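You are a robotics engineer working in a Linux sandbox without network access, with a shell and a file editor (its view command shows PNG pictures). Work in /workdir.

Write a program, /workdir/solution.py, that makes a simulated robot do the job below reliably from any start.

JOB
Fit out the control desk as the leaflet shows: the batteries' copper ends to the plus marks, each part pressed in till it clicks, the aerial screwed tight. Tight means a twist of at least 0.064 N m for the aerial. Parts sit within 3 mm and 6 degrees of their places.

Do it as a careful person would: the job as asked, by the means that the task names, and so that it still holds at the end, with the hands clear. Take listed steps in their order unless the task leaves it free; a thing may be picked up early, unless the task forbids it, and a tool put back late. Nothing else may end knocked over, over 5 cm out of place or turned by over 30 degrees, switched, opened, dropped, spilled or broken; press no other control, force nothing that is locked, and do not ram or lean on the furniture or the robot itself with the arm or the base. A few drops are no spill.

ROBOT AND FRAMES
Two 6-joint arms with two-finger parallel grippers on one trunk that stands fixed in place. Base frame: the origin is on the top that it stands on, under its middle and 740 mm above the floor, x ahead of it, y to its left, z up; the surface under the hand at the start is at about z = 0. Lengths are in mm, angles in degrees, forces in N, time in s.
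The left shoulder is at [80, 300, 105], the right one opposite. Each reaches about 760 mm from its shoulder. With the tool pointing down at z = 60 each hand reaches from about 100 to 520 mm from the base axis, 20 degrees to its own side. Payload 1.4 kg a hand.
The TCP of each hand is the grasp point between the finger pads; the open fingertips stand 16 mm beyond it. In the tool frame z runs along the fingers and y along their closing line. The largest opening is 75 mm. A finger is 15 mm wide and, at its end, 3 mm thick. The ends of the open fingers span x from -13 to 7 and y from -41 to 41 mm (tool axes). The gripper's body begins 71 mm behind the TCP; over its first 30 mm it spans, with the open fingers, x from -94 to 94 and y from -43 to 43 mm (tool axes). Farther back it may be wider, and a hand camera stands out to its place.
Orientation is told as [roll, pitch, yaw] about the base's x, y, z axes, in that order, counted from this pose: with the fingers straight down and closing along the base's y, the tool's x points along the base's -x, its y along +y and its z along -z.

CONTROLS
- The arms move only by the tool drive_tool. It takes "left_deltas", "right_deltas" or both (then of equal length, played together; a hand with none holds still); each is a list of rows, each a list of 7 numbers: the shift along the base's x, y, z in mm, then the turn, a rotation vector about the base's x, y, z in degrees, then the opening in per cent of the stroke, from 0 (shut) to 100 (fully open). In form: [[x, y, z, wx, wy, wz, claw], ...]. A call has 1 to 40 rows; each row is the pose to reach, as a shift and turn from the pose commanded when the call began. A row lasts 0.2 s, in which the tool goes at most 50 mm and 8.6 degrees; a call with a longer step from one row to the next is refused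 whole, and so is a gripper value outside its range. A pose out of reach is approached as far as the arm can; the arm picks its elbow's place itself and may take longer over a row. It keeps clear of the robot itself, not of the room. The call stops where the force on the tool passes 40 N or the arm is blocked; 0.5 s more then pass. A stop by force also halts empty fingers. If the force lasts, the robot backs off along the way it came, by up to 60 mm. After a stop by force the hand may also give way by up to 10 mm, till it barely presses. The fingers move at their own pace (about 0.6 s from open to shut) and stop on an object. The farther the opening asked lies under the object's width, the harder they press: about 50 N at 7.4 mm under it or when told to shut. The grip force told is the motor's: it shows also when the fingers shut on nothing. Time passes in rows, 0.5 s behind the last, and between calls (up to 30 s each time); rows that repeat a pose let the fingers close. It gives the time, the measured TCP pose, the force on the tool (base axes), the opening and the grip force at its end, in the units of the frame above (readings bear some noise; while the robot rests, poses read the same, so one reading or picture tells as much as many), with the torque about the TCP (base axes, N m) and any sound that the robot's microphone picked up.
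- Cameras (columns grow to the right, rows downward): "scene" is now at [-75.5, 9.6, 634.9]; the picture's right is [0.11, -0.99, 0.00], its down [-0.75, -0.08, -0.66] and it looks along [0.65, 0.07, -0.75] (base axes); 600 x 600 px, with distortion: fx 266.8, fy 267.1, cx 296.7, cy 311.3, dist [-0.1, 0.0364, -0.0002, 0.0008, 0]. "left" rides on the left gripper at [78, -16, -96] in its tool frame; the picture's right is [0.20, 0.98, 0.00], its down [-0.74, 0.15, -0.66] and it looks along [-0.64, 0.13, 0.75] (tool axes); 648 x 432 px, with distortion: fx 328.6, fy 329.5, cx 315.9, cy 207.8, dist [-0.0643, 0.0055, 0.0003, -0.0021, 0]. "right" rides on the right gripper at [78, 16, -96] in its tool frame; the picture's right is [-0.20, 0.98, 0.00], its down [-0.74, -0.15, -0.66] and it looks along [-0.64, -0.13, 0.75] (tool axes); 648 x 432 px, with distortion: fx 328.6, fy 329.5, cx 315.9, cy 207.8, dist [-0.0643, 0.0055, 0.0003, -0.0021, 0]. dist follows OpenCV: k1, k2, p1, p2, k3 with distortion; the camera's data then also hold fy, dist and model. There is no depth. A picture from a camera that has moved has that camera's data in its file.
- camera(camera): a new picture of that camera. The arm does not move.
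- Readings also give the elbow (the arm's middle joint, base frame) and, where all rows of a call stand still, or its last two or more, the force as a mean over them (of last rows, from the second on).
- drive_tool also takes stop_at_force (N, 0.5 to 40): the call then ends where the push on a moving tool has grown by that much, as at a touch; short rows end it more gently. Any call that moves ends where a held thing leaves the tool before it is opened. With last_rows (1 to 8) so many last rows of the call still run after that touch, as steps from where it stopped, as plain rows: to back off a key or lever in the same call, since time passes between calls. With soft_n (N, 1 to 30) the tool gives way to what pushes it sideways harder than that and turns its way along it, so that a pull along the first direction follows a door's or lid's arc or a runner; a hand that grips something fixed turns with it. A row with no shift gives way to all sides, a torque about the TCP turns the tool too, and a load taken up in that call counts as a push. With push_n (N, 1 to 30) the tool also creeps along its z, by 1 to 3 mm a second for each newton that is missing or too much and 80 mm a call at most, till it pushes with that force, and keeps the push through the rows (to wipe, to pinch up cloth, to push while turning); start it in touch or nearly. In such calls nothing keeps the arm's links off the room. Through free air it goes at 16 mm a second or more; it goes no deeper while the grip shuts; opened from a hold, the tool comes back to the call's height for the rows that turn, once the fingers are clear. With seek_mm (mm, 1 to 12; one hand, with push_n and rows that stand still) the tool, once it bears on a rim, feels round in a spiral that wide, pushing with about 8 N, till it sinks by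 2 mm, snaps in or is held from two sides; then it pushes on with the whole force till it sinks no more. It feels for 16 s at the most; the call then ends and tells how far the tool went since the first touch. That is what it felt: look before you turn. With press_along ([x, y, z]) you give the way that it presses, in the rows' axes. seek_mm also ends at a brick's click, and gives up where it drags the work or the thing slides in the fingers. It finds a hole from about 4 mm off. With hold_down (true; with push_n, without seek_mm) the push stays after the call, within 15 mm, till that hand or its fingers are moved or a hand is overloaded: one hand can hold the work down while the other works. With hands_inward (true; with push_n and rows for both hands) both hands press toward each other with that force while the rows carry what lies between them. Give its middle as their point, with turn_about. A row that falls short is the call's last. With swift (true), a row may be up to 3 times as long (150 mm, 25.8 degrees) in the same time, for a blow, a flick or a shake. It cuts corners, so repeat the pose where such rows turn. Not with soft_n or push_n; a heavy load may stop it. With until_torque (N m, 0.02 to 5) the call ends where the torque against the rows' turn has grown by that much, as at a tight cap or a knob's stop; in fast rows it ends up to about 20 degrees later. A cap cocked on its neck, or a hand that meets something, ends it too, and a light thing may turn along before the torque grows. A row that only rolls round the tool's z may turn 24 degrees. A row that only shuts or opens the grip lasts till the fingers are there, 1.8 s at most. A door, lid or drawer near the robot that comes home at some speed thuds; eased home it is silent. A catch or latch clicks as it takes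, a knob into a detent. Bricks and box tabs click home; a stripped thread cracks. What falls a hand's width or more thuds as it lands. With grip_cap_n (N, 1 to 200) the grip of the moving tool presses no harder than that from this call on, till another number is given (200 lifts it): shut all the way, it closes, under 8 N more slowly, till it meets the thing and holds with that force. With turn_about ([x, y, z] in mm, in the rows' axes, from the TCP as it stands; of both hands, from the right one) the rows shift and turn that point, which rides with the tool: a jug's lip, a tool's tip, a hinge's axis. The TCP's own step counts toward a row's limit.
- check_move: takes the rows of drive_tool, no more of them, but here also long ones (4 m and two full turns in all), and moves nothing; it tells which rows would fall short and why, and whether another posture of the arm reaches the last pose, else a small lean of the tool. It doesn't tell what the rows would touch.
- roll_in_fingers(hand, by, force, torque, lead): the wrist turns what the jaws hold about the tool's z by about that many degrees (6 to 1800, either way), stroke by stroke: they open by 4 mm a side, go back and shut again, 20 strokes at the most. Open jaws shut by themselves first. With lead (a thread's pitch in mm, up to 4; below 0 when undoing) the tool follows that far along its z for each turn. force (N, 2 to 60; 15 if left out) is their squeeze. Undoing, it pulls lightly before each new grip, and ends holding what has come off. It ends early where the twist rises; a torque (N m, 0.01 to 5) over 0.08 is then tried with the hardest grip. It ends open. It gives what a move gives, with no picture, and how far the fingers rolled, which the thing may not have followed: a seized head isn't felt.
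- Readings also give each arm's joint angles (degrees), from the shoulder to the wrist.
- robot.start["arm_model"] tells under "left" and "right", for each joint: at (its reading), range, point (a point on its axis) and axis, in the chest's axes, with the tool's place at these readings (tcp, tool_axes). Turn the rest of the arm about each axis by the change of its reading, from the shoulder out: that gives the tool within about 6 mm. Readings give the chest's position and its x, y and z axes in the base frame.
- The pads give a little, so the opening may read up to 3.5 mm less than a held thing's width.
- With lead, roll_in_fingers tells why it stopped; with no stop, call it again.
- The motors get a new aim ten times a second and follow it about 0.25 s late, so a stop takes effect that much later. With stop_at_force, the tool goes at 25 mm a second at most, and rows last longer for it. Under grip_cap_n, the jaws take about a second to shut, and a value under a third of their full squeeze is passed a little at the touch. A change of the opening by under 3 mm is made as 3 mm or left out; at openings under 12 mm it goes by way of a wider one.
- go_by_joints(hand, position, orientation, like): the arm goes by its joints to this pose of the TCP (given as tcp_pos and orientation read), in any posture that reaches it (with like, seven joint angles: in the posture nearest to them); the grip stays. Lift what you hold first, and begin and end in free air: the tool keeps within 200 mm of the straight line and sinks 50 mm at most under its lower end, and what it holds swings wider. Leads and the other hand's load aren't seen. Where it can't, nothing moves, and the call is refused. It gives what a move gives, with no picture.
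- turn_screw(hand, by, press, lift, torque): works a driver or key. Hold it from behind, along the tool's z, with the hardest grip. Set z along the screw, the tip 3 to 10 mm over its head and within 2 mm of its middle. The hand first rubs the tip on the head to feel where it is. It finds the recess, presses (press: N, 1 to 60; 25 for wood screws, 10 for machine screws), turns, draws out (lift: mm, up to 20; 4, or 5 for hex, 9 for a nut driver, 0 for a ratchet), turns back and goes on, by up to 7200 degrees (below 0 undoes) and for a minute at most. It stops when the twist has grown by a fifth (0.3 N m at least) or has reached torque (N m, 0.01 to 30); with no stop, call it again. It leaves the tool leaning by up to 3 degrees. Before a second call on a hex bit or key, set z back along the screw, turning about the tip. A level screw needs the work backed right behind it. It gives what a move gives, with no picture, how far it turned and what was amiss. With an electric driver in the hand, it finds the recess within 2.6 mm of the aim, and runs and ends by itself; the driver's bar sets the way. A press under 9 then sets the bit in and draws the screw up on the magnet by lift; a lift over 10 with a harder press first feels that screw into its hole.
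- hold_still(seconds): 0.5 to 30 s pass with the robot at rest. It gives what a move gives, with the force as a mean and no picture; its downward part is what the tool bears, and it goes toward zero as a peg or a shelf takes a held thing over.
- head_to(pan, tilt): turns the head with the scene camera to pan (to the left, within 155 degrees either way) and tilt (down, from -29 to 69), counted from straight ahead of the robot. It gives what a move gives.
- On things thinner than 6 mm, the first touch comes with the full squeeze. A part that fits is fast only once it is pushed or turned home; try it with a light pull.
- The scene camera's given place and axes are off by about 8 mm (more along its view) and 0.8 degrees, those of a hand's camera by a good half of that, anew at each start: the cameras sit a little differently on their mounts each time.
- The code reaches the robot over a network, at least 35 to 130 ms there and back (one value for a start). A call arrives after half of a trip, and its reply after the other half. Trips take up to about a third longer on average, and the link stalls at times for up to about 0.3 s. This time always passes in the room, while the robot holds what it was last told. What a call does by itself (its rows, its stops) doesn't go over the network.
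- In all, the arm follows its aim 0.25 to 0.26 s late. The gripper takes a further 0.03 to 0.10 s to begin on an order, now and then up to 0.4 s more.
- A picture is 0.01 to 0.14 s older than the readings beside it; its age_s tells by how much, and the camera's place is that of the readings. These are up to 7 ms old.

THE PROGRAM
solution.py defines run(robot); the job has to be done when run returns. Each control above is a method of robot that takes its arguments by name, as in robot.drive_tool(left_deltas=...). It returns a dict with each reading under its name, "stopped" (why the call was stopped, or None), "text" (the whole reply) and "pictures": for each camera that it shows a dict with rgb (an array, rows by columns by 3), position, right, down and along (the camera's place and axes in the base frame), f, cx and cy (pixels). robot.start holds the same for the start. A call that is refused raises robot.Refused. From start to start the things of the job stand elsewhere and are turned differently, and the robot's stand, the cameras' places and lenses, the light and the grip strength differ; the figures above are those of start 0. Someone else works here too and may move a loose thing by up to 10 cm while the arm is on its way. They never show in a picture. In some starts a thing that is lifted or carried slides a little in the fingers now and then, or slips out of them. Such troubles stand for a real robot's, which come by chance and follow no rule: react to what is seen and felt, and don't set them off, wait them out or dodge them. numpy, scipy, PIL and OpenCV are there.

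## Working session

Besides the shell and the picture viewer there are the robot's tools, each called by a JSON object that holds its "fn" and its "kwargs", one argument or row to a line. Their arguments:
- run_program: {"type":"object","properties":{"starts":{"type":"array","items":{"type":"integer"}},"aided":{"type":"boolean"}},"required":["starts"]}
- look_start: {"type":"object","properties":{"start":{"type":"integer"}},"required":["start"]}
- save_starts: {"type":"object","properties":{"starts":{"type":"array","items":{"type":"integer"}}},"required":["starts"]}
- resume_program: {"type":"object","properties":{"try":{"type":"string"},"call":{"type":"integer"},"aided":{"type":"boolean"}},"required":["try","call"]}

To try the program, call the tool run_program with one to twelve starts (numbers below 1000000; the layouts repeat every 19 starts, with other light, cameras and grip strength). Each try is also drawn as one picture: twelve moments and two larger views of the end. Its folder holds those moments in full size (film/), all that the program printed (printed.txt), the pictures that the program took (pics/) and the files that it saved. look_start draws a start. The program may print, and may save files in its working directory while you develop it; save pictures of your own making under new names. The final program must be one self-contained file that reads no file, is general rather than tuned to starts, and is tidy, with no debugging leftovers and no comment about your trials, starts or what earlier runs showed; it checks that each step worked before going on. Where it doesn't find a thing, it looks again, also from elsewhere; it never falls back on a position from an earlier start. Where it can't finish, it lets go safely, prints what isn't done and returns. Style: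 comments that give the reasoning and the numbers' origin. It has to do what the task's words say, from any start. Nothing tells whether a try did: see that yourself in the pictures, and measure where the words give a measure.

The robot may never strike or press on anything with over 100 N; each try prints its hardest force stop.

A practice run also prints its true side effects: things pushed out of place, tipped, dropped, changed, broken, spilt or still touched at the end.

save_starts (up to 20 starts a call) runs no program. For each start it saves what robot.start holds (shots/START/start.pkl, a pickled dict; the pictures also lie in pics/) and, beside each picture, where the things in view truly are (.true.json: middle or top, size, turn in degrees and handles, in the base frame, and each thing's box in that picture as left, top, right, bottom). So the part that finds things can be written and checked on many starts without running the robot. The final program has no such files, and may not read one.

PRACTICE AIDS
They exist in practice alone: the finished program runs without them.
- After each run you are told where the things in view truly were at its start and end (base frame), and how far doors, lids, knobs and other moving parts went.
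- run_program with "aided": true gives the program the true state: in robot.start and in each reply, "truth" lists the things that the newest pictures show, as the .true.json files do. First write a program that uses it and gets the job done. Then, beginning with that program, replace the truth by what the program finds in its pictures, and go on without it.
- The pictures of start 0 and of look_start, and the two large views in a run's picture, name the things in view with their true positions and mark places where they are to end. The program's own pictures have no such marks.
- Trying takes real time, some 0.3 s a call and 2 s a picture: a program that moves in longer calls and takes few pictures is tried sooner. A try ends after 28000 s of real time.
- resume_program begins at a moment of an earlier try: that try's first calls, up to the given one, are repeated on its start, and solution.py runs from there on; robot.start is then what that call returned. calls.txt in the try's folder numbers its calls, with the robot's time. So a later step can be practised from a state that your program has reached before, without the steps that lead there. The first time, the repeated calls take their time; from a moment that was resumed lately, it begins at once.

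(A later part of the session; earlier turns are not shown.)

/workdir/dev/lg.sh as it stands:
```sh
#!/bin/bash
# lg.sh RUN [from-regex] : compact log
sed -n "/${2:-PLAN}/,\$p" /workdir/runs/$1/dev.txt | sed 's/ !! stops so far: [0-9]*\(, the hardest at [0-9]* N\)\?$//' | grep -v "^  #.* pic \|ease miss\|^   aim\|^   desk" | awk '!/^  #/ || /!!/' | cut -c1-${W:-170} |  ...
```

```bash
cd /workdir; echo == 129; W=210 dev/lg.sh 031_start129 "SURVEY" | sed -n '1,/PLAN radio/p' | grep -v "load\|touch\|chance\|heard\|every row"; echo == 123;  W=260 dev/lg.sh 031_start123 "scene" | sed -n '1,/PLAN battery cover/p' | grep -v "load\|touch\|chance\|heard\|every row"
```

```text
== 129
SURVEY [3.8 3.9 3.1 4.1] [0, 0, 0, 0, 0, 0, 0] [318.8  36.3] -0.75
PLAN battery [198.6 316.5  15.9] left 0 5.06 False
   hover battery [195.8 318.8  15.8] moved [3.7 0.5] cost 4.27 score 0.93 rise 1.39
   seated [-0.  -0.3 -1.5 -1.3 -0.5  0.9] 0.76 0.85
PLAN battery [253.2 242.6  15.9] left 0 11.46 False
   hover battery [254.7 241.7  16. ] moved [1.7 0.3] cost 3.96 score 0.92 rise 0.34
   seated [ 0.  -0.2 -1.7 -0.9 -0.4  1.3] 0.8 0.83
PLAN battery [470.7 234.   15.8] left 0 10.1 False
    doubt battery [470.7 234.   15.8] 0.01 0.03
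    found battery [494.5 237.6   4.8] up [0. 0. 1.] 0.93 []
SETBACK the battery isn't as it was last seen
PLAN battery [498.5 146.8   6.9] left 19 159.8 True
   hover battery [500.9 142.7   6.9] moved [4.7 0. ] cost 37.51 score 1.0 rise -1.51
   down [ 1.9  1.2  2.  -0.3 -0.4  0.3] as planned
    found battery [208.1 -96.3  15.9] up [-0. -0.  1.] 0.7 ['battery']
PLAN battery [208.1 -96.3  15.8] right 5 7.02 False
   hover battery [205.1 -94.7  16. ] moved [3.5 1.4] cost 3.75 score 0.7 rise 0.35
   seated [-0.4  0.3 -1.3  1.   0.2  1.5] 0.77 0.97
PLAN battery [495.5 235.4   6.9] left 0 50.74 False
   hover battery [494.5 236.2   6.9] moved [1.3 0.3] cost 63.52 score 0.93 rise -1.33
   seated [ 0.3 -0.2 -2.4 -0.5 -0.3  0.5] 0.76 0.82
PLAN battery cover [ 375.  -275.7   30.5] right 2 4.27 False
   hover battery cover [ 368.6 -275.8   41. ] moved [14.5 23.5] cost 6.48 score 0.61 rise -5.18
   hover battery cover [ 389.4 -264.3   21.4] moved [30.8 19.6] cost 4.23 score 0.61 rise -6.0
   hover battery cover [ 381.2 -266.9   34.5] moved [16.1 15.2] cost 5.13 score 0.61 rise -6.0
SETBACK the fingers missed the battery cover
    found battery cover [ 392.  -272.5   15.2] up [-0.  0.  1.] 0.89 []
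PLAN battery cover [ 392.  -272.5   21.2] right 7 4.79 False
   hover battery cover [ 392.7 -271.4   24.1] moved [3.2 0.3] cost 2.07 score 0.89 rise -5.74
   seated [ 0.2 -0.  -0.5  1.1 -2.   0.2] 0.84 0.89
PLAN radio module [ 281.6 -229.    26.3] right 1 13.53 False
== 123
scene [ 260.3   30.7 -109.6] 0.7 0.83
  desk [-6.9  0.8  1.2 -2.1  2.5 -0.8] 0.97 351.31 mount 1.0
  desk [ 0.1  1.3 -0.9 -0.   0.1  0.2] 0.95 306.51 mount 1.0
  desk [-1.   0.1 -0.1  0.2  0.1 -0.3] 0.89 320.07 mount 1.0
    found battery cover [ 428.7 -209.8   19.6] up [-0.  0.  1.] 0.69 []
    found trim knob [ 215.  -121.8   21.3] up [-0.   1.  -0.1] 0.69 []
    found arming plug [ 210.9 -163.9   16. ] up [ 0.  1. -0.] 0.82 []
    found joystick module [400.2 213.1  25.6] up [-0.  1. -0.] 0.51 []
    found battery [163.5 328.9  12.4] up [-0.3 -0.   1. ] 1.0 []
    found battery [313.4 245.5  16.6] up [-0. -0.  1.] 0.97 []
    found battery [436.5  -1.4  15.9] up [0. 0. 1.] 0.99 []
    found joystick module [404.8 213.3  22.6] up [ 0.  1. -0.] 0.99 ['joystick module']
    found aerial [364.5 356.4  15.7] up [ 0.   1.  -0.1] 0.75 []
  desk [ -2.1 -13.4  -1.4  -0.9   1.9   1.6] 0.94 270.94 mount 0.95
  desk [ 0.6 -0.6 -0.5  0.1  0.3 -0.2] 0.94 324.16 mount 0.95
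  desk [-0.1  0.5  1.   0.1  0.   0. ] 0.93 379.23 mount 0.95
    found joystick module [406.9 214.9  21.5] up [-0.  1. -0.] 1.0 ['joystick module']
    found joystick module [ 279.8 -134.5   22.1] up [-0.  1. -0.] 0.68 []
    doubt trim knob [ 222.  -129.4   21.3] 0.26 0.94
    found radio module [ 295.7 -232.7   20.3] up [ 0.  1. -0.] 0.77 []
    found trim knob [ 217.2 -126.4   16.5] up [-0.  0.  1.] 0.93 ['trim knob']
    found battery [258.4 249.5  16.6] up [0. 0. 1.] 0.95 []
SURVEY [3.6 2.9 3.3 3.5] [0, 0, 0, 0, 0, 0, 0] [324.5  45.9] 0.15
PLAN battery [258.4 249.5  15.8] left 0 6.17 False
  #21 check l 31r [  -4.8   24.9  -88.8    7.5   18.2 -133.7  100. ] t None !! left hand would fall short: row 24, 25, 26, 27, 28, 29, 30, 31 (row 24: the arm would meet the robot's body; short by 2.0 mm and 150.0 degrees; another posture of the arm reaches th
SETBACK the robot won't bring its arm that way
PLAN battery [258.4 249.5  15.8] left 5 13.76 False
   hover battery [257.6 249.1  16. ] moved [1.  0.5] cost 3.62 score 0.95 rise 0.14
   seated [-0.2  0.2 -1.1  0.7 -0.4  0.8] 0.72 0.81
PLAN battery [313.7 246.2  15.9] left 0 24.77 False
    doubt aerial [366.  354.4  14.6] 0.02 0.28
    found aerial [350.9 324.6  54.6] up [0. 0. 1.] 0.87 ['aerial']
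   hover battery [313.  248.1  15.9] moved [1.2 8.1] cost 20.19 score 0.97 rise -0.25
   seated [-0.1 -0.2 -2.5 -0.2  0.3  0.1] 0.86 0.93
PLAN battery [440.8  -2.7  15.8] left 5 50.52 False
   hover battery [441.9  -0.9  15.9] moved [2.1 0.1] cost 38.08 score 0.99 rise -0.06
   seated [ 0.1  0.3 -1.4  0.1 -0.4  0.5] 0.73 0.84
NOPLAN [(array([163.4, 326.8,  12.8]), array([-0.3,  0. ,  1. ]), np.float64(1.0))] [319.2  45.9   9. ] [512.9  87.2   0. ] -1.41
SETBACK no battery is found that can be taken
    found battery [161.  328.3  11.8] up [-0.3 -0.   1. ] 0.99 ['battery']
NOPLAN [(array([161. , 328.3,  12.9]), array([-0.3, -0. ,  1. ]), np.float64(0.99))] [326.9  46.7   9. ] [512.9  87.2   0. ] -1.41
SETBACK no battery is found that can be taken
    found battery [160.7 328.1  11.5] up [-0.3 -0.   1. ] 0.99 ['battery']
PLAN battery [160.7 328.1  12.8] left 28 187.54 True
   hover battery [158.8 326.4  13.1] moved [1.9 7.9] cost 31.82 score 0.99 rise 2.63
   down [ 0.3 -0.1  2.9 -0.   0.  -0. ] as planned
    found battery [243.5 314.7  18.3] up [0. 0. 1.] 0.99 ['battery']
PLAN battery [243.5 314.7  15.9] left 0 5.19 False
   hover battery [241.9 317.3  16. ] moved [3.  0.5] cost 3.49 score 0.99 rise 0.41
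   seated [ 0.1 -0.  -2.2 -0.1  0.  -0.2] 0.81 0.93
PLAN battery cover [ 434.6 -211.2   23.2] right 2 5.79 False
```

```bash
cd /workdir; echo == 131; W=210 dev/lg.sh 031_start131 "scene" | sed -n '1,/PLAN trim/p' | grep -v "load\|touch\|chance\|heard\|every row"; cat src/48*.py
```

```text
== 131
scene [270.1  21.4 -12. ] 0.63 0.86
  desk [  0.3 -10.5   2.1  -0.9  -0.1   1.5] 0.94 373.49 mount 0.97
  desk [-0.3 -0.7  0.3 -0.2 -0.1 -0.1] 0.79 260.35 mount 0.97
  desk [ 1.1  0.6 -0.1 -0.1  0.1  0.2] 0.96 389.6 mount 0.97
    found trim knob [ 209.2 -129.    18.9] up [-0.  0.  1.] 0.58 []
    found arming plug [ 210.9 -208.9   26.7] up [-0. -0.  1.] 0.48 []
    found joystick module [381.8 171.   23.6] up [-0.  1. -0.] 0.72 []
    found battery [290.6 249.2  15.4] up [0. 0. 1.] 0.93 []
    found battery [244.8 247.5  14.9] up [-0.  0.  1.] 0.94 []
    found battery [284.1 189.3  16. ] up [ 0. -0.  1.] 0.93 []
    found aerial [338.5 323.3  53.8] up [-0. -0.  1.] 0.98 []
    found battery [ 268.3 -110.2   15.4] up [-0. -0.  1.] 0.44 []
    found battery cover [ 214.1 -147.4   15.4] up [ 0. -0.  1.] 0.53 []
    found trim knob [ 208.9 -129.7   18.5] up [-0. -0.  1.] 0.73 ['trim knob']
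    found joystick module [ 271.8 -112.1   24.7] up [-0.  1.  0.] 0.54 ['battery']
  desk [-5.2 -0.9  1.8  1.8  3.3 -1.7] 0.83 296.9 mount 0.96
  desk [0.9 0.7 1.3 0.5 0.  0.1] 0.93 331.89 mount 0.96
  desk [ 1.4 -1.3 -1.4 -0.  -0.2  0. ] 0.83 316.3 mount 0.96
    found battery [388.7 188.3  15.6] up [ 0. -0.  1.] 0.53 []
    found battery [204.  317.3  16.2] up [-0. -0.  1.] 0.91 []
    found battery cover [279.8 151.9  26.6] up [ 0. -0.  1.] 0.45 []
    found joystick module [385.1 170.8  23.3] up [0. 1. 0.] 1.0 ['joystick module']
    found radio module [ 279.2 -223.7   22. ] up [-0.  1. -0.] 0.53 []
    found arming plug [ 218.1 -214.3   26.5] up [ 0. -0.  1.] 0.74 ['arming plug']
    found joystick module [ 276.6 -118.7   23.6] up [-0.  1. -0.] 0.99 ['joystick module']
    found battery cover [220.9 187.1  26.1] up [0. 0. 1.] 0.47 []
    found radio module [ 278.4 -226.5   21.8] up [-0.  1. -0.] 0.79 ['radio module']
SURVEY [4.3 4.6 4.  3.8] [0, 0, 0, 0, 0, 0, 0] [317.7  42.1] 1.62
PLAN battery [293.1 246.9  15.8] left 0 5.65 False
   hover battery [292.1 247.8  15.8] moved [1.4 0.2] cost 4.2 score 0.93 rise -0.06
   seated [ 0.1  0.1 -2.1 -0.4 -0.7  0.8] 0.7 0.77
PLAN battery [245.9 244.   15.9] left 0 8.36 False
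    found battery cover [207.9 283.   16.2] up [-0.1  0.   1. ] 0.43 []
   hover battery [245.8 243.5  15.9] moved [0.5 0.2] cost 4.34 score 0.94 rise -0.45
   seated [ 0.2  0.1 -2.  -0.4 -0.6  1. ] 0.66 0.73
PLAN battery [204.  317.3  15.8] left 0 32.71 False
   hover battery [202.1 320.8  15.8] moved [4.  1.4] cost 32.5 score 0.91 rise -0.29
   seated [-0.2 -0.3 -1.   0.1  0.1  0.3] 0.69 0.88
PLAN battery [286.6 187.3  15.9] right 0 46.38 False
   hover battery [288.9 190.7  16.1] moved [2.7 8. ] cost 64.42 score 0.93 rise 4.48
   seated [-0.3 -0.4 -1.3 -0.2  0.4  0.3] 0.77 0.9
    found battery cover [209.  -85.4  20.4] up [ 0. -0.  1.] 0.58 []
    doubt battery cover [209.  -85.4  24.7] 0.39 0.86
PLAN battery cover [209.  -85.4  24.7] right 0 4.68 False
    doubt battery cover [209.  -85.4  24.7] 0.41 0.89
SETBACK the battery cover isn't as it was last seen
    found battery cover [ 221.  -108.9   22.1] up [-0.  0.  1.] 0.51 []
    found battery cover [230.6 -87.7  19.7] up [ 0. -0.  1.] 0.49 []
PLAN battery cover [ 220.6 -109.1   23.7] left 2 21.01 False
   hover battery cover [ 217.3 -107.7   29.3] moved [7.3 5.3] cost 6.27 score 0.51 rise -4.94
SETBACK the fingers missed the battery cover
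    found battery cover [387.1 308.6  19.2] up [-0.1  0.   1. ] 0.42 []
PLAN battery cover [387.1 308.6  25.2] left 7 3.55 False
    doubt battery cover [387.1 308.6  25.2] 0.32 0.82
SETBACK the battery cover isn't as it was last seen
    found battery cover [ 382.  -275.8   16. ] up [-0.   0.2  1. ] 0.58 []
    found battery cover [ 402.5 -276.7   15.4] up [ 0.  -0.2  1. ] 0.92 ['battery cover']
PLAN battery cover [ 402.5 -276.7   21.4] right 5 6.11 False
   hover battery cover [ 402.4 -274.9   22.9] moved [2.3 0.6] cost 2.44 score 0.92 rise -6.0
   seated [ 0.5 -0.2 -2.   1.  -0.8 -0.1] 0.88 0.96
PLAN radio module [ 278.4 -226.5   22. ] right 27 97.94 True
    doubt radio module [ 278.4 -226.5   22. ] 0.01 0.03
SETBACK the radio module isn't as it was last seen
    found radio module [ 336.  -228.    20.6] up [ 0.  1. -0.] 0.79 []
PLAN radio module [ 336.  -228.    22.4] right 29 111.53 True
   hover radio module [ 333.5 -227.6   22. ] moved [2.7 1. ] cost 4.14 score 0.79 rise -1.95
   down [ 0.4  1.1  6.3  0.8 -0.5 -0.2] as planned
    found radio module [273.8 171.   24.7] up [0. 1. 0.] 0.81 ['radio module']
PLAN radio module [273.8 171.   22.3] left 5 27.72 False
   hover radio module [271.3 170.9  22.1] moved [2.7 2. ] cost 28.69 score 0.81 rise -1.65
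   seated [-0.   0.   0.5  2.4 -0.4 -0.2] 0.7 0.59
PLAN trim knob [ 211.4 -135.5   18.8] right 2 7.57 False


# ---------------------------------------------------------------------------
# Finding a loose part: blobs of its colour, then guesses at how it lies, then edge fits
# ---------------------------------------------------------------------------

FOUND = 0.42  # least score of a fit that is believed
SURE = 0.6  # from here on it needs no second look
ODD = 0.9  # counts against the ways of lying that only come of a fall


class Ground:
    """What parts lie on: the table, and terraces on it given as (pose of the top, half sizes)."""

    def __init__(self, *terraces):
        self.terraces = terraces
        self.levels = [0.0] + [pose[2, 3] for pose, _ in terraces]

    def height(self, points):
        flat = points.reshape(-1, 3)
        height = np.zeros(len(flat))
        for pose, half in self.terraces:
            height[(abs(apply(inverse(pose), flat)[:, :2]) < half).all(1)] = pose[2, 3]
        return height.reshape(points.shape[:-1])

    def lift(self, kind, poses):
        """How far a part at each of the poses has to go up (or down) to just touch what is under it."""
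        points = apply(poses, kind.rims)
        height = self.height(points)
        under = height < apply(poses, [kind.middle])[..., 2] + 5  # anything higher is a wall beside it
        return (np.where(under, height, 0.0) + kind.lip - points[..., 2]).max(-1)


def come_to_rest(kind, pose, ground):
    """Lowers a part that lies level onto the ground, or tips it over an edge."""
    centre = apply(pose, [kind.centre])[0]
    tips = [STILL]
    if np.ptp(ground.height(apply(pose, kind.rims))) > 0:
        tips += [rot_z(way) @ rot_y(angle) @ rot_z(-way) for angle in range(2, 22, 2)
                 for way in heading(pose[:2, 0]) + np.array((0, 180) if kind is BATTERY else SQUARE)]
    poses = shift(*centre) @ np.array(tips) @ shift(*-centre) @ pose
    lift = ground.lift(kind, poses)
    return shift(z=lift.min()) @ poses[lift.argmin()]


def settled(kind, pose, ground):
    """How a part comes to lie that is let go at this pose: in the nearest of its rests."""
    ups = (np.array(kind.rests)[:, None] @ kind.twins)[..., 2, :3].reshape(-1, 3)  # in the part's own frame
    turn = Rotation.align_vectors([pose[2, :3]], [ups[np.argmax(ups @ pose[2, :3])]])[0]
    pose = pose @ nudged(shift(*kind.centre), np.r_[0, 0, 0, turn.as_rotvec(degrees=True)]) @ shift(*-kind.centre)
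    return shift(z=ground.lift(kind, pose)) @ pose


def colour_match(view, kind, poses):
    """For each pose, how well the picture has the part's colours where they would be."""
    matches = []
    for colour in dict(kind.fill):
        pixels = view.project(apply(poses, np.concatenate([points for own, points in kind.fill if own == colour])))
        shown = view.shows(pixels)
        matches.append(((view.lookup(view.like(colour), pixels) * shown).sum(-1) + 0.5) / (shown.sum(-1) + 1))
    return np.mean(matches, 0)


# The word on the radio's top, a millimetre to each character.
RADIO_LABEL = ("#####....#....####...#...###..",
               "##.##...###...##.##..#..##.##.",
               "#...##..###...#...#######...##",
               "#####..#####..#...#######...##",
               "#####..#####..#...####.##...##",
               "#..##..##..#####.##..#..##.##.",
               "#...#..#...#..####...#...###..")


def label_match(view, pose):
    """The correlation of the picture with the word on the radio's top; 0 if that face doesn't show."""
    ink = np.array([[letter == "#" for letter in row] for row in RADIO_LABEL], float)
    y, x = grid(np.arange(3, -4, -1), np.arange(-14.5, 15))
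    points = np.c_[x, y, np.full(len(x), 34)]
    shown = view.sees(apply(pose, points))
    if unit(view.eye - apply(pose, points).mean(0)) @ pose[:3, 2] < 0.2 or shown.mean() < 0.5:
        return 0.0
    slips = shift(*grid(*[np.arange(-2, 2.1, 0.5)] * 2))  # the pose may be that far off
    rgb = view.lookup(view.rgb, view.project(apply(pose @ slips, points[shown])))
    return np.corrcoef(ink.ravel()[shown], rgb[..., 0] / (rgb[..., 2] + 0.02))[0, 1:].max()


def right_way_round(view, pose, ground):
    """The radio's outline is nearly the same four ways round; the word on its top and its rib tell them apart."""
    flips = pose @ shift(z=17) @ np.array([rot_x(180), rot_y(180), rot_z(180)]) @ shift(z=-17)
    poses = [pose] + [come_to_rest(RADIO, settled(RADIO, flip, ground), ground) for flip in flips]  # on its rib it leans
    fits = [fit_loose(view, RADIO, each, 4.0) for each in poses]
    matches = [label_match(view, each.pose) for each in fits]
    if max(matches) > 0.5:
        return fits[np.argmax(matches)]
    distance = norm(view.eye - pose[:3, 3])
    for each in fits:  # from close by, a top that faces the camera would have shown its word
        facing = unit(view.eye - apply(each.pose, [RADIO.middle])[0]) @ each.pose[:3, 2]
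        each.score *= np.interp(facing * (distance < 260), [0.25, 0.45], [1, 0.55]) * (ODD if each.pose[2, 1:3].min() < -0.5 else 1)
    second, best = sorted(fits, key=weight)[-2:]
    best.score *= 0.85 if weight(second) < 0.85 * weight(best) and distance < 340 and best.pose[2, 2] > -0.5 else 0.6
    return best


def weight(found):
    """Of fits that are about as good, the one that explains more edges is the likelier."""
    return found.score * found.count**0.3


def judged(view, kind, found):
    """Adds a score of 0..1 to a fit: edges found and colours met, less where much of the part is hidden."""
    seen = view.sees(apply(found.pose, kind.skin)).mean()
    found.score = found.share * min(1.0, colour_match(view, kind, found.pose) / 0.75) * ramp(seen, 0.1, 0.6)
    if kind is RADIO and found.score < SURE and label_match(view, found.pose) > 0.65:
        found.score = found.share + 0.15  # glare can wash out a face's colour and rims, but its word vouches for it
    found.view = view
    return found


def tipped(kind, pose):
    return min(angle_between(pose[2, :3], rest[2, :3]) for rest in kind.rests) > 1.5


def best_of(fits):
    return max(fits, key=lambda found: found.score)


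def fit_loose(view, kind, pose, reach=5.0):
    """Fits a part that rests on something. reach: how many mm it may be off."""
    lean = 4.0 if tipped(kind, pose) else 1.0
    pixels = max(3.0, reach * view.focal[0] / norm(pose[:3, 3] - view.eye))
    return judged(view, kind, fit(kind.shape, pose, [view], [10, 10, 2.5, lean, lean, 15], (pixels, pixels / 2 + 1, 2.5, 2)))


def fit_again(view, kind, pose):
    """Fits a part that lies within some millimetres of this pose."""
    found = fit_loose(view, kind, pose, 7.0)
    if kind is COVER and found.score > 0.3:  # it has no colour to go by, and its long sides still fit when it is off lengthwise
        return best_of(fit_loose(view, kind, found.pose @ shift(x)) for x in either_way(0, 6, 12, 18))
    if kind is not COVER and found.score < SURE:  # it may have caught on wrong edges; the best of six more tries has to be clearly good
        other = best_of(fit_loose(view, kind, shift(*step) @ pose) for step in 4 * np.r_[np.eye(3), -np.eye(3)])
        return other if other.score > max(found.score, 0.55) else found
    return found


def follow(view, kind, pose, ground):
    """Fits a part that is believed to lie at this pose, and sets right what an earlier picture may have got wrong."""
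    found = fit_again(view, kind, pose)
    if tipped(kind, pose):
        found = best_of([found, fit_again(view, kind, settled(kind, pose, ground))])
    if kind is RADIO and found.score > FOUND and label_match(view, found.pose) < 0.5:
        turned = right_way_round(view, found.pose, ground)
        return turned if label_match(view, turned.pose) > 0.5 else found
    return found


def blobs(view, kind):
    """The pixels of each patch of the part's colour that has about the right size."""
    mask = (view.like(kind.colour) > 0.45) & (view.blocked == 0)
    mask = cv2.morphologyEx(mask.astype(np.uint8), cv2.MORPH_CLOSE, np.ones((5, 5), np.uint8))
    for outline in cv2.findContours(mask, cv2.RETR_EXTERNAL, cv2.CHAIN_APPROX_SIMPLE)[0]:
        area, pixels = cv2.contourArea(outline), outline[:, 0].astype(float)
        if area > 6:
            spot = view.on_plane([pixels.mean(0)], 20.0)
            distance = norm(spot[0] - view.eye)
            full = np.prod(np.sort(np.ptp(kind.mark, axis=0))[1:]) * (view.focal[0] / distance) ** 2
            if 0.1 * full < area < 3.5 * full and distance < 900:
                yield pixels


COMPASS = rot_z(np.arange(0, 360, 30))[:, :2, 0]


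def guesses(view, kind, blob, rest, ground, height):
    """The likeliest poses of a part that lies so on ground of this height, if the blob is its mark."""
    reach = (blob @ COMPASS.T).max(0)
    middle = 2 * reach @ COMPASS / len(COMPASS)
    ray = view.rays([middle])[0]
    poses = rot_z(np.arange(0, 360, 10)) @ rest
    marks = apply(poses, [middle_of(kind.mark)])[:, 0]
    spot = view.on_plane([middle], marks[0, 2] + height)
    if height not in ground.height(spot + np.c_[10 * COMPASS, np.zeros(len(COMPASS))]):
        return
    poses[:, :3, 3] += spot - marks
    misfit = abs((view.project(apply(poses, kind.mark)) @ COMPASS.T).max(1) - reach).mean(1) / np.ptp(blob, axis=0).mean()
    match = colour_match(view, kind, poses) - misfit
    peaks = np.flatnonzero((match >= np.roll(match, 1)) & (match >= np.roll(match, -1)) & (match > 0.35))
    for pose in poses[peaks[np.argsort(-match[peaks])][:3 if kind is RADIO else 1]]:
        rested = come_to_rest(kind, pose, ground)
        yield shift(*ray[:2] * (rested - pose)[2, 3] / ray[2]) @ rested


def find_loose(view, kind, ground, wanted):
    """Fits for the parts of this kind that lie on the ground, at places for which wanted() holds."""
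    if kind is COVER:
        return find_cover(view, ground, wanted)
    found = []
    for blob in blobs(view, kind):
        if not wanted(view.on_plane([blob.mean(0)] * 3, np.array([10.0, 35.0, 60.0]))).any():
            continue
        fits = []
        for (order, rest), height in itertools.product(enumerate(kind.rests), ground.levels):
            for pose in guesses(view, kind, blob, rest, ground, height):
                if wanted(apply(pose, [kind.middle]))[0]:
                    fits.append(fit_loose(view, kind, pose))
                    fits[-1].score *= 1.0 if order < 2 else ODD
        if not fits:
            continue
        best = max(fits, key=weight)
        if kind is RADIO:
            fits = [right_way_round(view, best.pose, ground)]
        elif kind is JOYSTICK and best.pose[2, 2] > 0.9:  # its round cap says nothing of its turn
            fits += [fit_loose(view, kind, best.pose @ rot_z(turn)) for turn in (22, 45, 68)]
        found.append(max(fits, key=weight))
    return found


def find_cover(view, ground, wanted):
    """The cover is nearly the mat's colour, so its guesses come from its outline."""
    rim = Edges.rectangle((0, 0, 9), (62, 42), "any", 12.0)
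    plate = np.c_[(*grid((-45, -15, 15, 45), (-28, 28)), np.full(8, 9))]
    x, y = grid(np.arange(40, 560, 6.0), np.arange(-520, 520, 6.0))
    spots = np.c_[x, y, np.zeros(len(x))]
    spots[:, 2] = np.where(ground.height(spots) > BOARD_TOP, DESK_TOP, BOARD_TOP)  # it spans the bay
    spots = spots[view.sees(spots + 20 * UP) & wanted(spots) & (norm(spots - view.eye) < 520)]
    slate = cv2.blur(view.like("slate"), (9, 9))
    spots = spots[view.lookup(slate, view.project(spots + 15 * UP)) > 0.25]
    if not len(spots):
        return []
    field, starts = edge_field(view, 2.0), []
    for turn in rot_z(np.arange(0, 180, 5)):
        points = apply(turn, rim.points) + spots[:, None]
        pixels = view.project(points)
        along = unit(view.project(points + apply(turn, rim.along)) - pixels)
        scores = edge_scores(view, field, pixels, along[..., ::-1] * [1, -1])
        scores *= view.lookup(slate, view.project(apply(turn, plate) + spots[:, None])).mean(1) + 0.3
        starts.append((scores.max(), shift(*spots[scores.argmax()]) @ turn))
    starts.sort(key=lambda start: -start[0])
    return [best_of(fit_again(view, COVER, rested) for _, pose in starts[:3] for rested in (pose, come_to_rest(COVER, pose, ground)))]


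def slide(x, z, swing):
    """How a part can move between flat pads, which pinch it 8 mm beyond the TCP."""
    return shift(x, 0, z + 8) @ rot_y(swing) @ shift(z=-8)


SLIDES = [slide(*move) for move in ((0, 0, 0), (5, 0, 0), (-5, 0, 0), (0, 5, 0), (0, -5, 0), (0, 10, 0))]
SLIDES += [slide(0, 0, swing) for swing in either_way(7, 15, 28)]
WIDE_SWINGS = [slide(0, 0, swing) for swing in either_way(42, 56, 70, 85, 100, 115, 130)]


def support(view, model, pose):
    """-1..1: each rim that is there speaks for the pose, each wrong colour just inside or outside of one against it."""
    _, pixels, normals, colours = view.edges_of(model, pose)
    if len(pixels) < 8:
        return -1.0
    found, clear = view.nearest_edges(pixels, normals, colours, 2)
    evidence = clear * ramp(abs(found), 1.4, 0.6)
    for colour in set(colours) - {"any", "slate"}:
        chosen = colours == colour
        inside, outside = ([pixels[chosen] + way * k * normals[chosen] for k in (2, 3.5)] for way in (-1, 1))
        # Glints and shade spoil the colour inside a true rim. Outside it much is dark, and the desk has marks in the parts' colours.
        own, shaded = (view.lookup(view.like(each), np.array(inside)).max(0) for each in (colour.replace("dark", "dim"), "dark"))
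        beyond = view.lookup(view.like(colour), np.array(outside)).min(0) * (colour != "dark" and not view.blockers)
        against = (1 - evidence[chosen]) * (1 - own) * (1 - 0.7 * shaded)
        evidence[chosen] = (evidence[chosen] * (0.3 + 0.7 * own) - against) * (1 - beyond) - 0.4 * beyond
    return evidence.sum() / (len(evidence) + 3)


def edges_on(view, kind, pose):
    """A model of whatever edges show on a part in this picture: rims, creases, print and glints."""
    field = edge_field(view, 0.8)
    pixels = np.argwhere(cv2.Canny(np.uint8(180 * np.sqrt(view.rgb.mean(2).clip(0, 2))), 25, 50, L2gradient=True))[::2, ::-1].astype(float)
    outline = view.project(apply(pose, kind.shape.corners))
    pixels = pixels[view.shows(pixels) & (abs(pixels - middle_of(outline)) < np.ptp(outline, axis=0) / 2 + 3).all(1)]
    if not len(pixels):
        return kind.shape
    camera = inverse(pose) @ view.pose
    rays = view.rays(pixels) @ pose[:3, :3]
    crossings = np.array([solid.crossing(camera[None, :3, 3], rays, 0.6) for solid in kind.shape.solids])
    depth = np.where(crossings[:, 0] < crossings[:, 1], crossings[:, 0], np.inf).min(0)
    across = unit(view.lookup(field, pixels)) @ camera[:3, :2].T
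    hit = depth < np.inf
    return Outline(Edges(camera[:3, 3] + depth[hit, None] * rays[hit], np.cross(across, rays)[hit], across[hit], "any"))


def find_in_hand(view, kind, in_hand, earlier):
    """How a part lies in the fingers, from a view in the tool's frame.

    earlier: the views in which it lay as in_hand says. Gives its pose, the support for that, and whether it has moved.
    """
    def fitted(views, start, mm):
        spread = [mm, 0.2, mm, 0.3, 2 * mm, 0.3] if earlier else [mm, 0.7, mm, 1.5, 2 * mm, 1.5]
        return fit(kind.held, start, views, spread, (3 * mm + 2, 2 * mm + 1, 3, 2)).pose

    def best(merit, poses, doubt):
        def worth(pose):
            move = pose @ inverse(in_hand)
            mm = norm(apply(move, skin) - skin).mean()
            shown = norm(view.project(apply(move, rims)) - view.project(rims)).sum() / (len(rims) + 1e-9) / 3  # 3 px to the mm
            return merit(pose) - doubt(mm) - 0.04 * max(mm - 2.5 * shown, 0)  # a move that hardly shows is mostly noise

        return max(poses, key=worth)

    def outline(pose):
        return support(view, kind.held, pose)

    skin, rims = apply(in_hand, kind.skin), view.edges_of(kind.held, in_hand)[0]
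    poses = [fitted([view], in_hand, 1.2)]
    for moves, enough in ((SLIDES, 0.8), (WIDE_SWINGS, 0.25)):
        if max(map(outline, poses)) < enough:
            poses += [fitted([view], move @ in_hand, 2.5) for move in moves]
    if not earlier:
        pose = best(outline, poses, lambda mm: min(0.025 * mm, 0.25))
        return pose, outline(pose), True
    # Holes and marks behind a part offer edges of its own shape, so a move has to carry along all that was seen on it.
    marks = edges_on(earlier[-1], kind, in_hand)
    poses += [fit(marks, pose, [view], [1, 0.1, 1, 0.1, 2, 0.1], (3, 2)).pose for pose in [in_hand, *poses]]
    pose = best(lambda pose: outline(pose) + 1.5 * support(view, marks, pose), [in_hand, *poses],
                lambda mm: min(0.06 * mm, 0.12 + 0.01 * mm, 0.25) + 0.06 * (mm > 0))
    if pose is not in_hand:
        return pose, outline(pose), True
    # It lies still, so all its pictures, with their different backgrounds, bear on one pose.
    views = [*earlier[:2], *earlier[2:][-1:], view]

    def overall(pose):
        return np.mean([support(each, kind.held, pose) for each in views])

    pose = best(overall, [in_hand, fitted(views, best(overall, poses, lambda mm: 0.025 * mm), 1.0)],
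                lambda mm: 0.025 * mm + 0.04 * (mm > 0))
    return pose, overall(pose), False
```

```bash
cd /workdir/dev; cat t90.py; cat t65.py; cat ../src/20_shapes.py | sed -n 1,155p; grep -n "COVER" ../src/47_parts.py -A8 | head -60
```

```text
# t90.py RUN:n,n : whole pictures with overlay of the kept pose
from data import *
ims=[]
for spec in sys.argv[1:]:
    run,ns=spec.split(':');ns=list(map(int,ns.split(',')));F=picfiles(run);R={k['view'].n:k for t,k in records(run,['hover','load','lineup','seated'])}
    for n in ns:
        im=cv2.imread(F[n-1])
        if n in R:
            k=R[n];v=k['view'];cover_hand(v,k['tool'],k['width']);_,px,_,_=v.edges_of(K[k['kind']].shape,k['pose'])
            for p in px[::2]: cv2.circle(im,tuple(int(round(a*4)) for a in p),3,(0,255,0),-1,cv2.LINE_AA,2)
        im=im[::-1,::-1].copy();cv2.putText(im,f'{run} {n}',(3,14),0,0.5,(0,255,255),1);ims.append(im)
sheet(ims,2 if len(ims)<5 else 3)
# t65.py RUN:n,n : zoomed pictures of the held part, raw and with overlay
from data import *
ims=[]
for spec in sys.argv[1:]:
    run,ns=spec.split(':');ns=list(map(int,ns.split(',')));done=set()
    for t,k in records(run,['hover','load','seated']):
        v=k['view']
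        if v.n in ns and v.n not in done:
            done.add(v.n)
            kind=K[k['kind']];cover_hand(v,k['tool'],k['width']);_,px,_,_=v.edges_of(kind.held,k['pose'])
            c=v.project(apply(k['pose'],[kind.middle]))[0].astype(int)
            im=v.picture['rgb'][...,::-1].copy()
            im=cv2.copyMakeBorder(im,80,80,80,80,0)[c[1]:c[1]+160,c[0]:c[0]+160]
            im=cv2.resize(im,None,fx=2,fy=2,interpolation=cv2.INTER_CUBIC)
            for p in px: cv2.circle(im,tuple(int(round(a*4)) for a in (p-c+80+.25)*2),3,(0,255,0),-1,cv2.LINE_AA,2)
            im=im[::-1,::-1].copy();cv2.putText(im,f'{run} {v.n} {t}',(3,14),0,0.45,(0,255,255),1);ims.append(im)
sheet(ims,4)


# ---------------------------------------------------------------------------
# Shapes: everything that is looked for is a union of convex, one-coloured solids
# ---------------------------------------------------------------------------


class Solid:
    """The convex hull of some corners, with points sampled along its edges."""

    def __init__(self, corners, colour, spacing=2.0):
        self.corners, self.colour = np.array(corners, float), colour
        hull = ConvexHull(self.corners)
        self.planes, self.volume = np.unique(hull.equations.round(5), axis=0), hull.volume
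        samples = []
        for face, neighbours in enumerate(hull.neighbors):
            for opposite, other in enumerate(neighbours):
                normals = hull.equations[[face, other], :3]
                if other > face and normals[0] @ normals[1] < 0.9999:
                    a, b = self.corners[np.delete(hull.simplices[face], opposite)]
                    count = max(1, round(norm(b - a) / spacing))
                    samples += [(a + (b - a) * (k + 0.5) / count, unit(b - a), *normals) for k in range(count)]
        self.samples = np.array(samples)  # point, direction, the two faces' normals

    def crossing(self, origins, directions, skin):
        """Where each ray enters and leaves the solid, grown by skin (enters > leaves: a miss)."""
        height = origins @ self.planes[:, :3].T + self.planes[:, 3] - skin
        rate = directions @ self.planes[:, :3].T
        at = -height / np.where(abs(rate) < 1e-9, 1e-9, rate)
        inward = rate <= -1e-9
        return np.where(inward, at, -np.inf).max(1), np.where(inward, np.inf, at).min(1)


def block(x, y, z, colour):
    return Solid(list(itertools.product(x, y, z)), colour)


def chamfered(x, y, z, foot, head, colour):
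    """A block whose lower and upper edges are cut back by foot and head."""
    levels = ((z[0], foot), (z[0] + foot, 0), (z[1] - head, 0), (z[1], head))
    return Solid([(a, b, height) for height, cut in levels
                  for a in (x[0] + cut, x[1] - cut) for b in (y[0] + cut, y[1] - cut)], colour)


def lathed(profile, colour, centre=(0.0, 0.0), sides=24):
    """A convex solid turned about a vertical axis from (height, radius) pairs."""
    angles = np.arange(sides) * 2 * np.pi / sides
    return Solid([(centre[0] + r * np.cos(a), centre[1] + r * np.sin(a), z) for z, r in profile for a in angles], colour)


def hidden_by(solids, pose, points, eye, skin):
    """Which points the solids hide from the eye."""
    back = inverse(pose)
    points, eye = apply(back, points), apply(back, [eye])
    hidden = np.zeros(len(points), bool)
    for solid in solids:
        enters, leaves = solid.crossing(points, eye - points, skin)
        hidden |= (enters < leaves) & (leaves > 0) & (enters < 1)
    return hidden


class Edges:
    """Edge points of a model, in its own frame, as seen from one place.

    outward points from the side that has the named colour to the side that hasn't.
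    """

    def __init__(self, points, along, outward, colours):
        self.points, self.along, self.outward = points, along, outward
        self.colours = np.broadcast_to(colours, len(points))

    def __getitem__(self, chosen):
        return Edges(self.points[chosen], self.along[chosen], self.outward[chosen], self.colours[chosen])

    @staticmethod
    def joined(parts):
        return Edges(*[np.concatenate([getattr(p, name) for p in parts])
                       for name in ("points", "along", "outward", "colours")])

    @staticmethod
    def line(a, b, outward, colour, spacing, margin=0.0):
        a, b = np.array(a, float), np.array(b, float)
        a, b = a + unit(b - a) * margin, b - unit(b - a) * margin
        count = max(1, round(norm(b - a) / spacing))
        points = a + np.outer((np.arange(count) + 0.5) / count, b - a)
        return Edges(points, np.tile(unit(b - a), (count, 1)), np.tile(np.array(outward, float), (count, 1)), colour)

    @staticmethod
    def rectangle(centre, half, colour, spacing, margin=1.5):
        corners = np.array(centre) + np.array([[-1, -1, 0], [1, -1, 0], [1, 1, 0], [-1, 1, 0]]) * [*half, 0]
        return Edges.joined([Edges.line(a, b, np.cross(unit(b - a), UP), colour, spacing, margin)
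                             for a, b in zip(corners, np.roll(corners, -1, 0))])

    @staticmethod
    def circle(centre, radius, colour, count):
        outward = rot_z(np.arange(count) * 360 / count)[:, :3, 0]
        return Edges(np.array(centre) + radius * outward, np.cross(UP, outward), outward, colour)


class Outline:
    """A model whose edges are the same from everywhere."""

    def __init__(self, *edges):
        self.outline = Edges.joined(edges)

    def edges(self, eye):
        return self.outline


class Shape:
    """Solids that move as one, and which of their edges count.

    Besides the outline: with creases, the sharp edges inside it; with lid, the rim of the top face.
    span: only those between these heights.
    """

    def __init__(self, solids, creases=False, lid=False, span=(-np.inf, np.inf)):
        self.solids, self.creases, self.span = solids, creases, span
        self.corners = np.concatenate([solid.corners for solid in solids])
        self.lid = self.corners[:, 2].max() - 0.01 if lid else np.inf

    def edges(self, eye):
        found = []
        for solid in self.solids:
            points, along, first, second = np.swapaxes(solid.samples, 0, 1)
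            facing = [np.sum(normals * (eye - points), 1) > 0 for normals in (first, second)]
            rim = facing[0] != facing[1]
            crease = facing[0] & facing[1] & ((np.sum(first * second, 1) < 0.5) & self.creases | (points[:, 2] > self.lid))
            edges = Edges(points, along, first + second, np.where(rim, solid.colour, "any"))
            edges = edges[(rim | crease) & (points[:, 2] > self.span[0]) & (points[:, 2] < self.span[1])]
            for other in self.solids:
                if other is not solid:
                    # An edge doesn't show behind another solid, nor (unless shaded) before one of its own colour.
                    enters, leaves = other.crossing(edges.points, unit(eye - edges.points), -0.05)
                    blends = other.colour == solid.colour
                    if self.creases and blends:
                        edges.colours = np.where(enters < leaves, "any", edges.colours)
                    edges = edges[(enters > leaves) | (leaves < 0.3) & (self.creases or not blends or edges.points[:, 2] > self.lid)]
            found.append(edges)
        return Edges.joined(found)


def box(pose, x, y, z):
    """A box from its extents in the frame of the pose: (pose of its middle, half sizes)."""
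    low, high = np.array([x, y, z], float).T
    return pose @ shift(*(low + high) / 2), (high - low) / 2


def drum(pose, radius, z):
    """A round box about the z axis of the pose: (pose of its middle, [radius, half height])."""
    return pose @ shift(z=(z[0] + z[1]) / 2), np.array([radius, (z[1] - z[0]) / 2])


def placed(pose, boxes):
    return [(pose @ where, half) for where, half in boxes]
86:COVER = Kind(
87-    "battery cover",
88-    [block((-62, 62), (-42, 42), (6.2, 9), "slate"), block((-21.7, 21.7), (-6.5, 6.5), (9, 21.8), "slate")],
89-    [box(STILL, (-62, 62), (-42, 42), (0, 9)), box(STILL, (-22, 22), (-6.5, 6.5), (9, 22))], [STILL], rot_z([0, 180]),
90-    grasps([(0, 0, 17)], (0, 180), either_way(0, 12, 24), (4.5,), 13.0),
91-    spare=grasps([(0, 0, 17)], (90, 270), either_way(0, 20, 40), (4.0,), 43.4), creases=True, lip=6.2)
92-RADIO = Kind(
93-    "radio module",
94-    [chamfered((-21.6, 21.6), (-10.6, 10.6), (0, 34), 2.2, 0.7, "blue"), chamfered((-15, -9), (5, 15.1), (0, 33.7), 2.0, 0, "blue")],
--
134:KINDS = (BATTERY, COVER, RADIO, KNOB, PLUG, JOYSTICK, AERIAL)  # in the leaflet's order
135-
136-
137-class Seat:
138-    """A part's place on the desk. depth: how far above it the part meets its socket."""
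139-
140-    def __init__(self, kind, place, height, depth):
141-        self.kind, self.local, self.depth = kind, shift(*place, height), depth
142-        self.filled = False  # its part is in the socket
--
149:            + [Seat(COVER, BAY, -6.2, 6.2), Seat(RADIO, RADIO_POCKET, -14, 14), Seat(KNOB, TRIM_SHAFT, 2.5, 11.5),
150-               Seat(PLUG, KEY_HOLE, -13, 13)]
151-            + [Seat(JOYSTICK, place, -14, 14) for place in STICK_POCKETS] + [Seat(AERIAL, AERIAL_STUD, 3, 8)])
```

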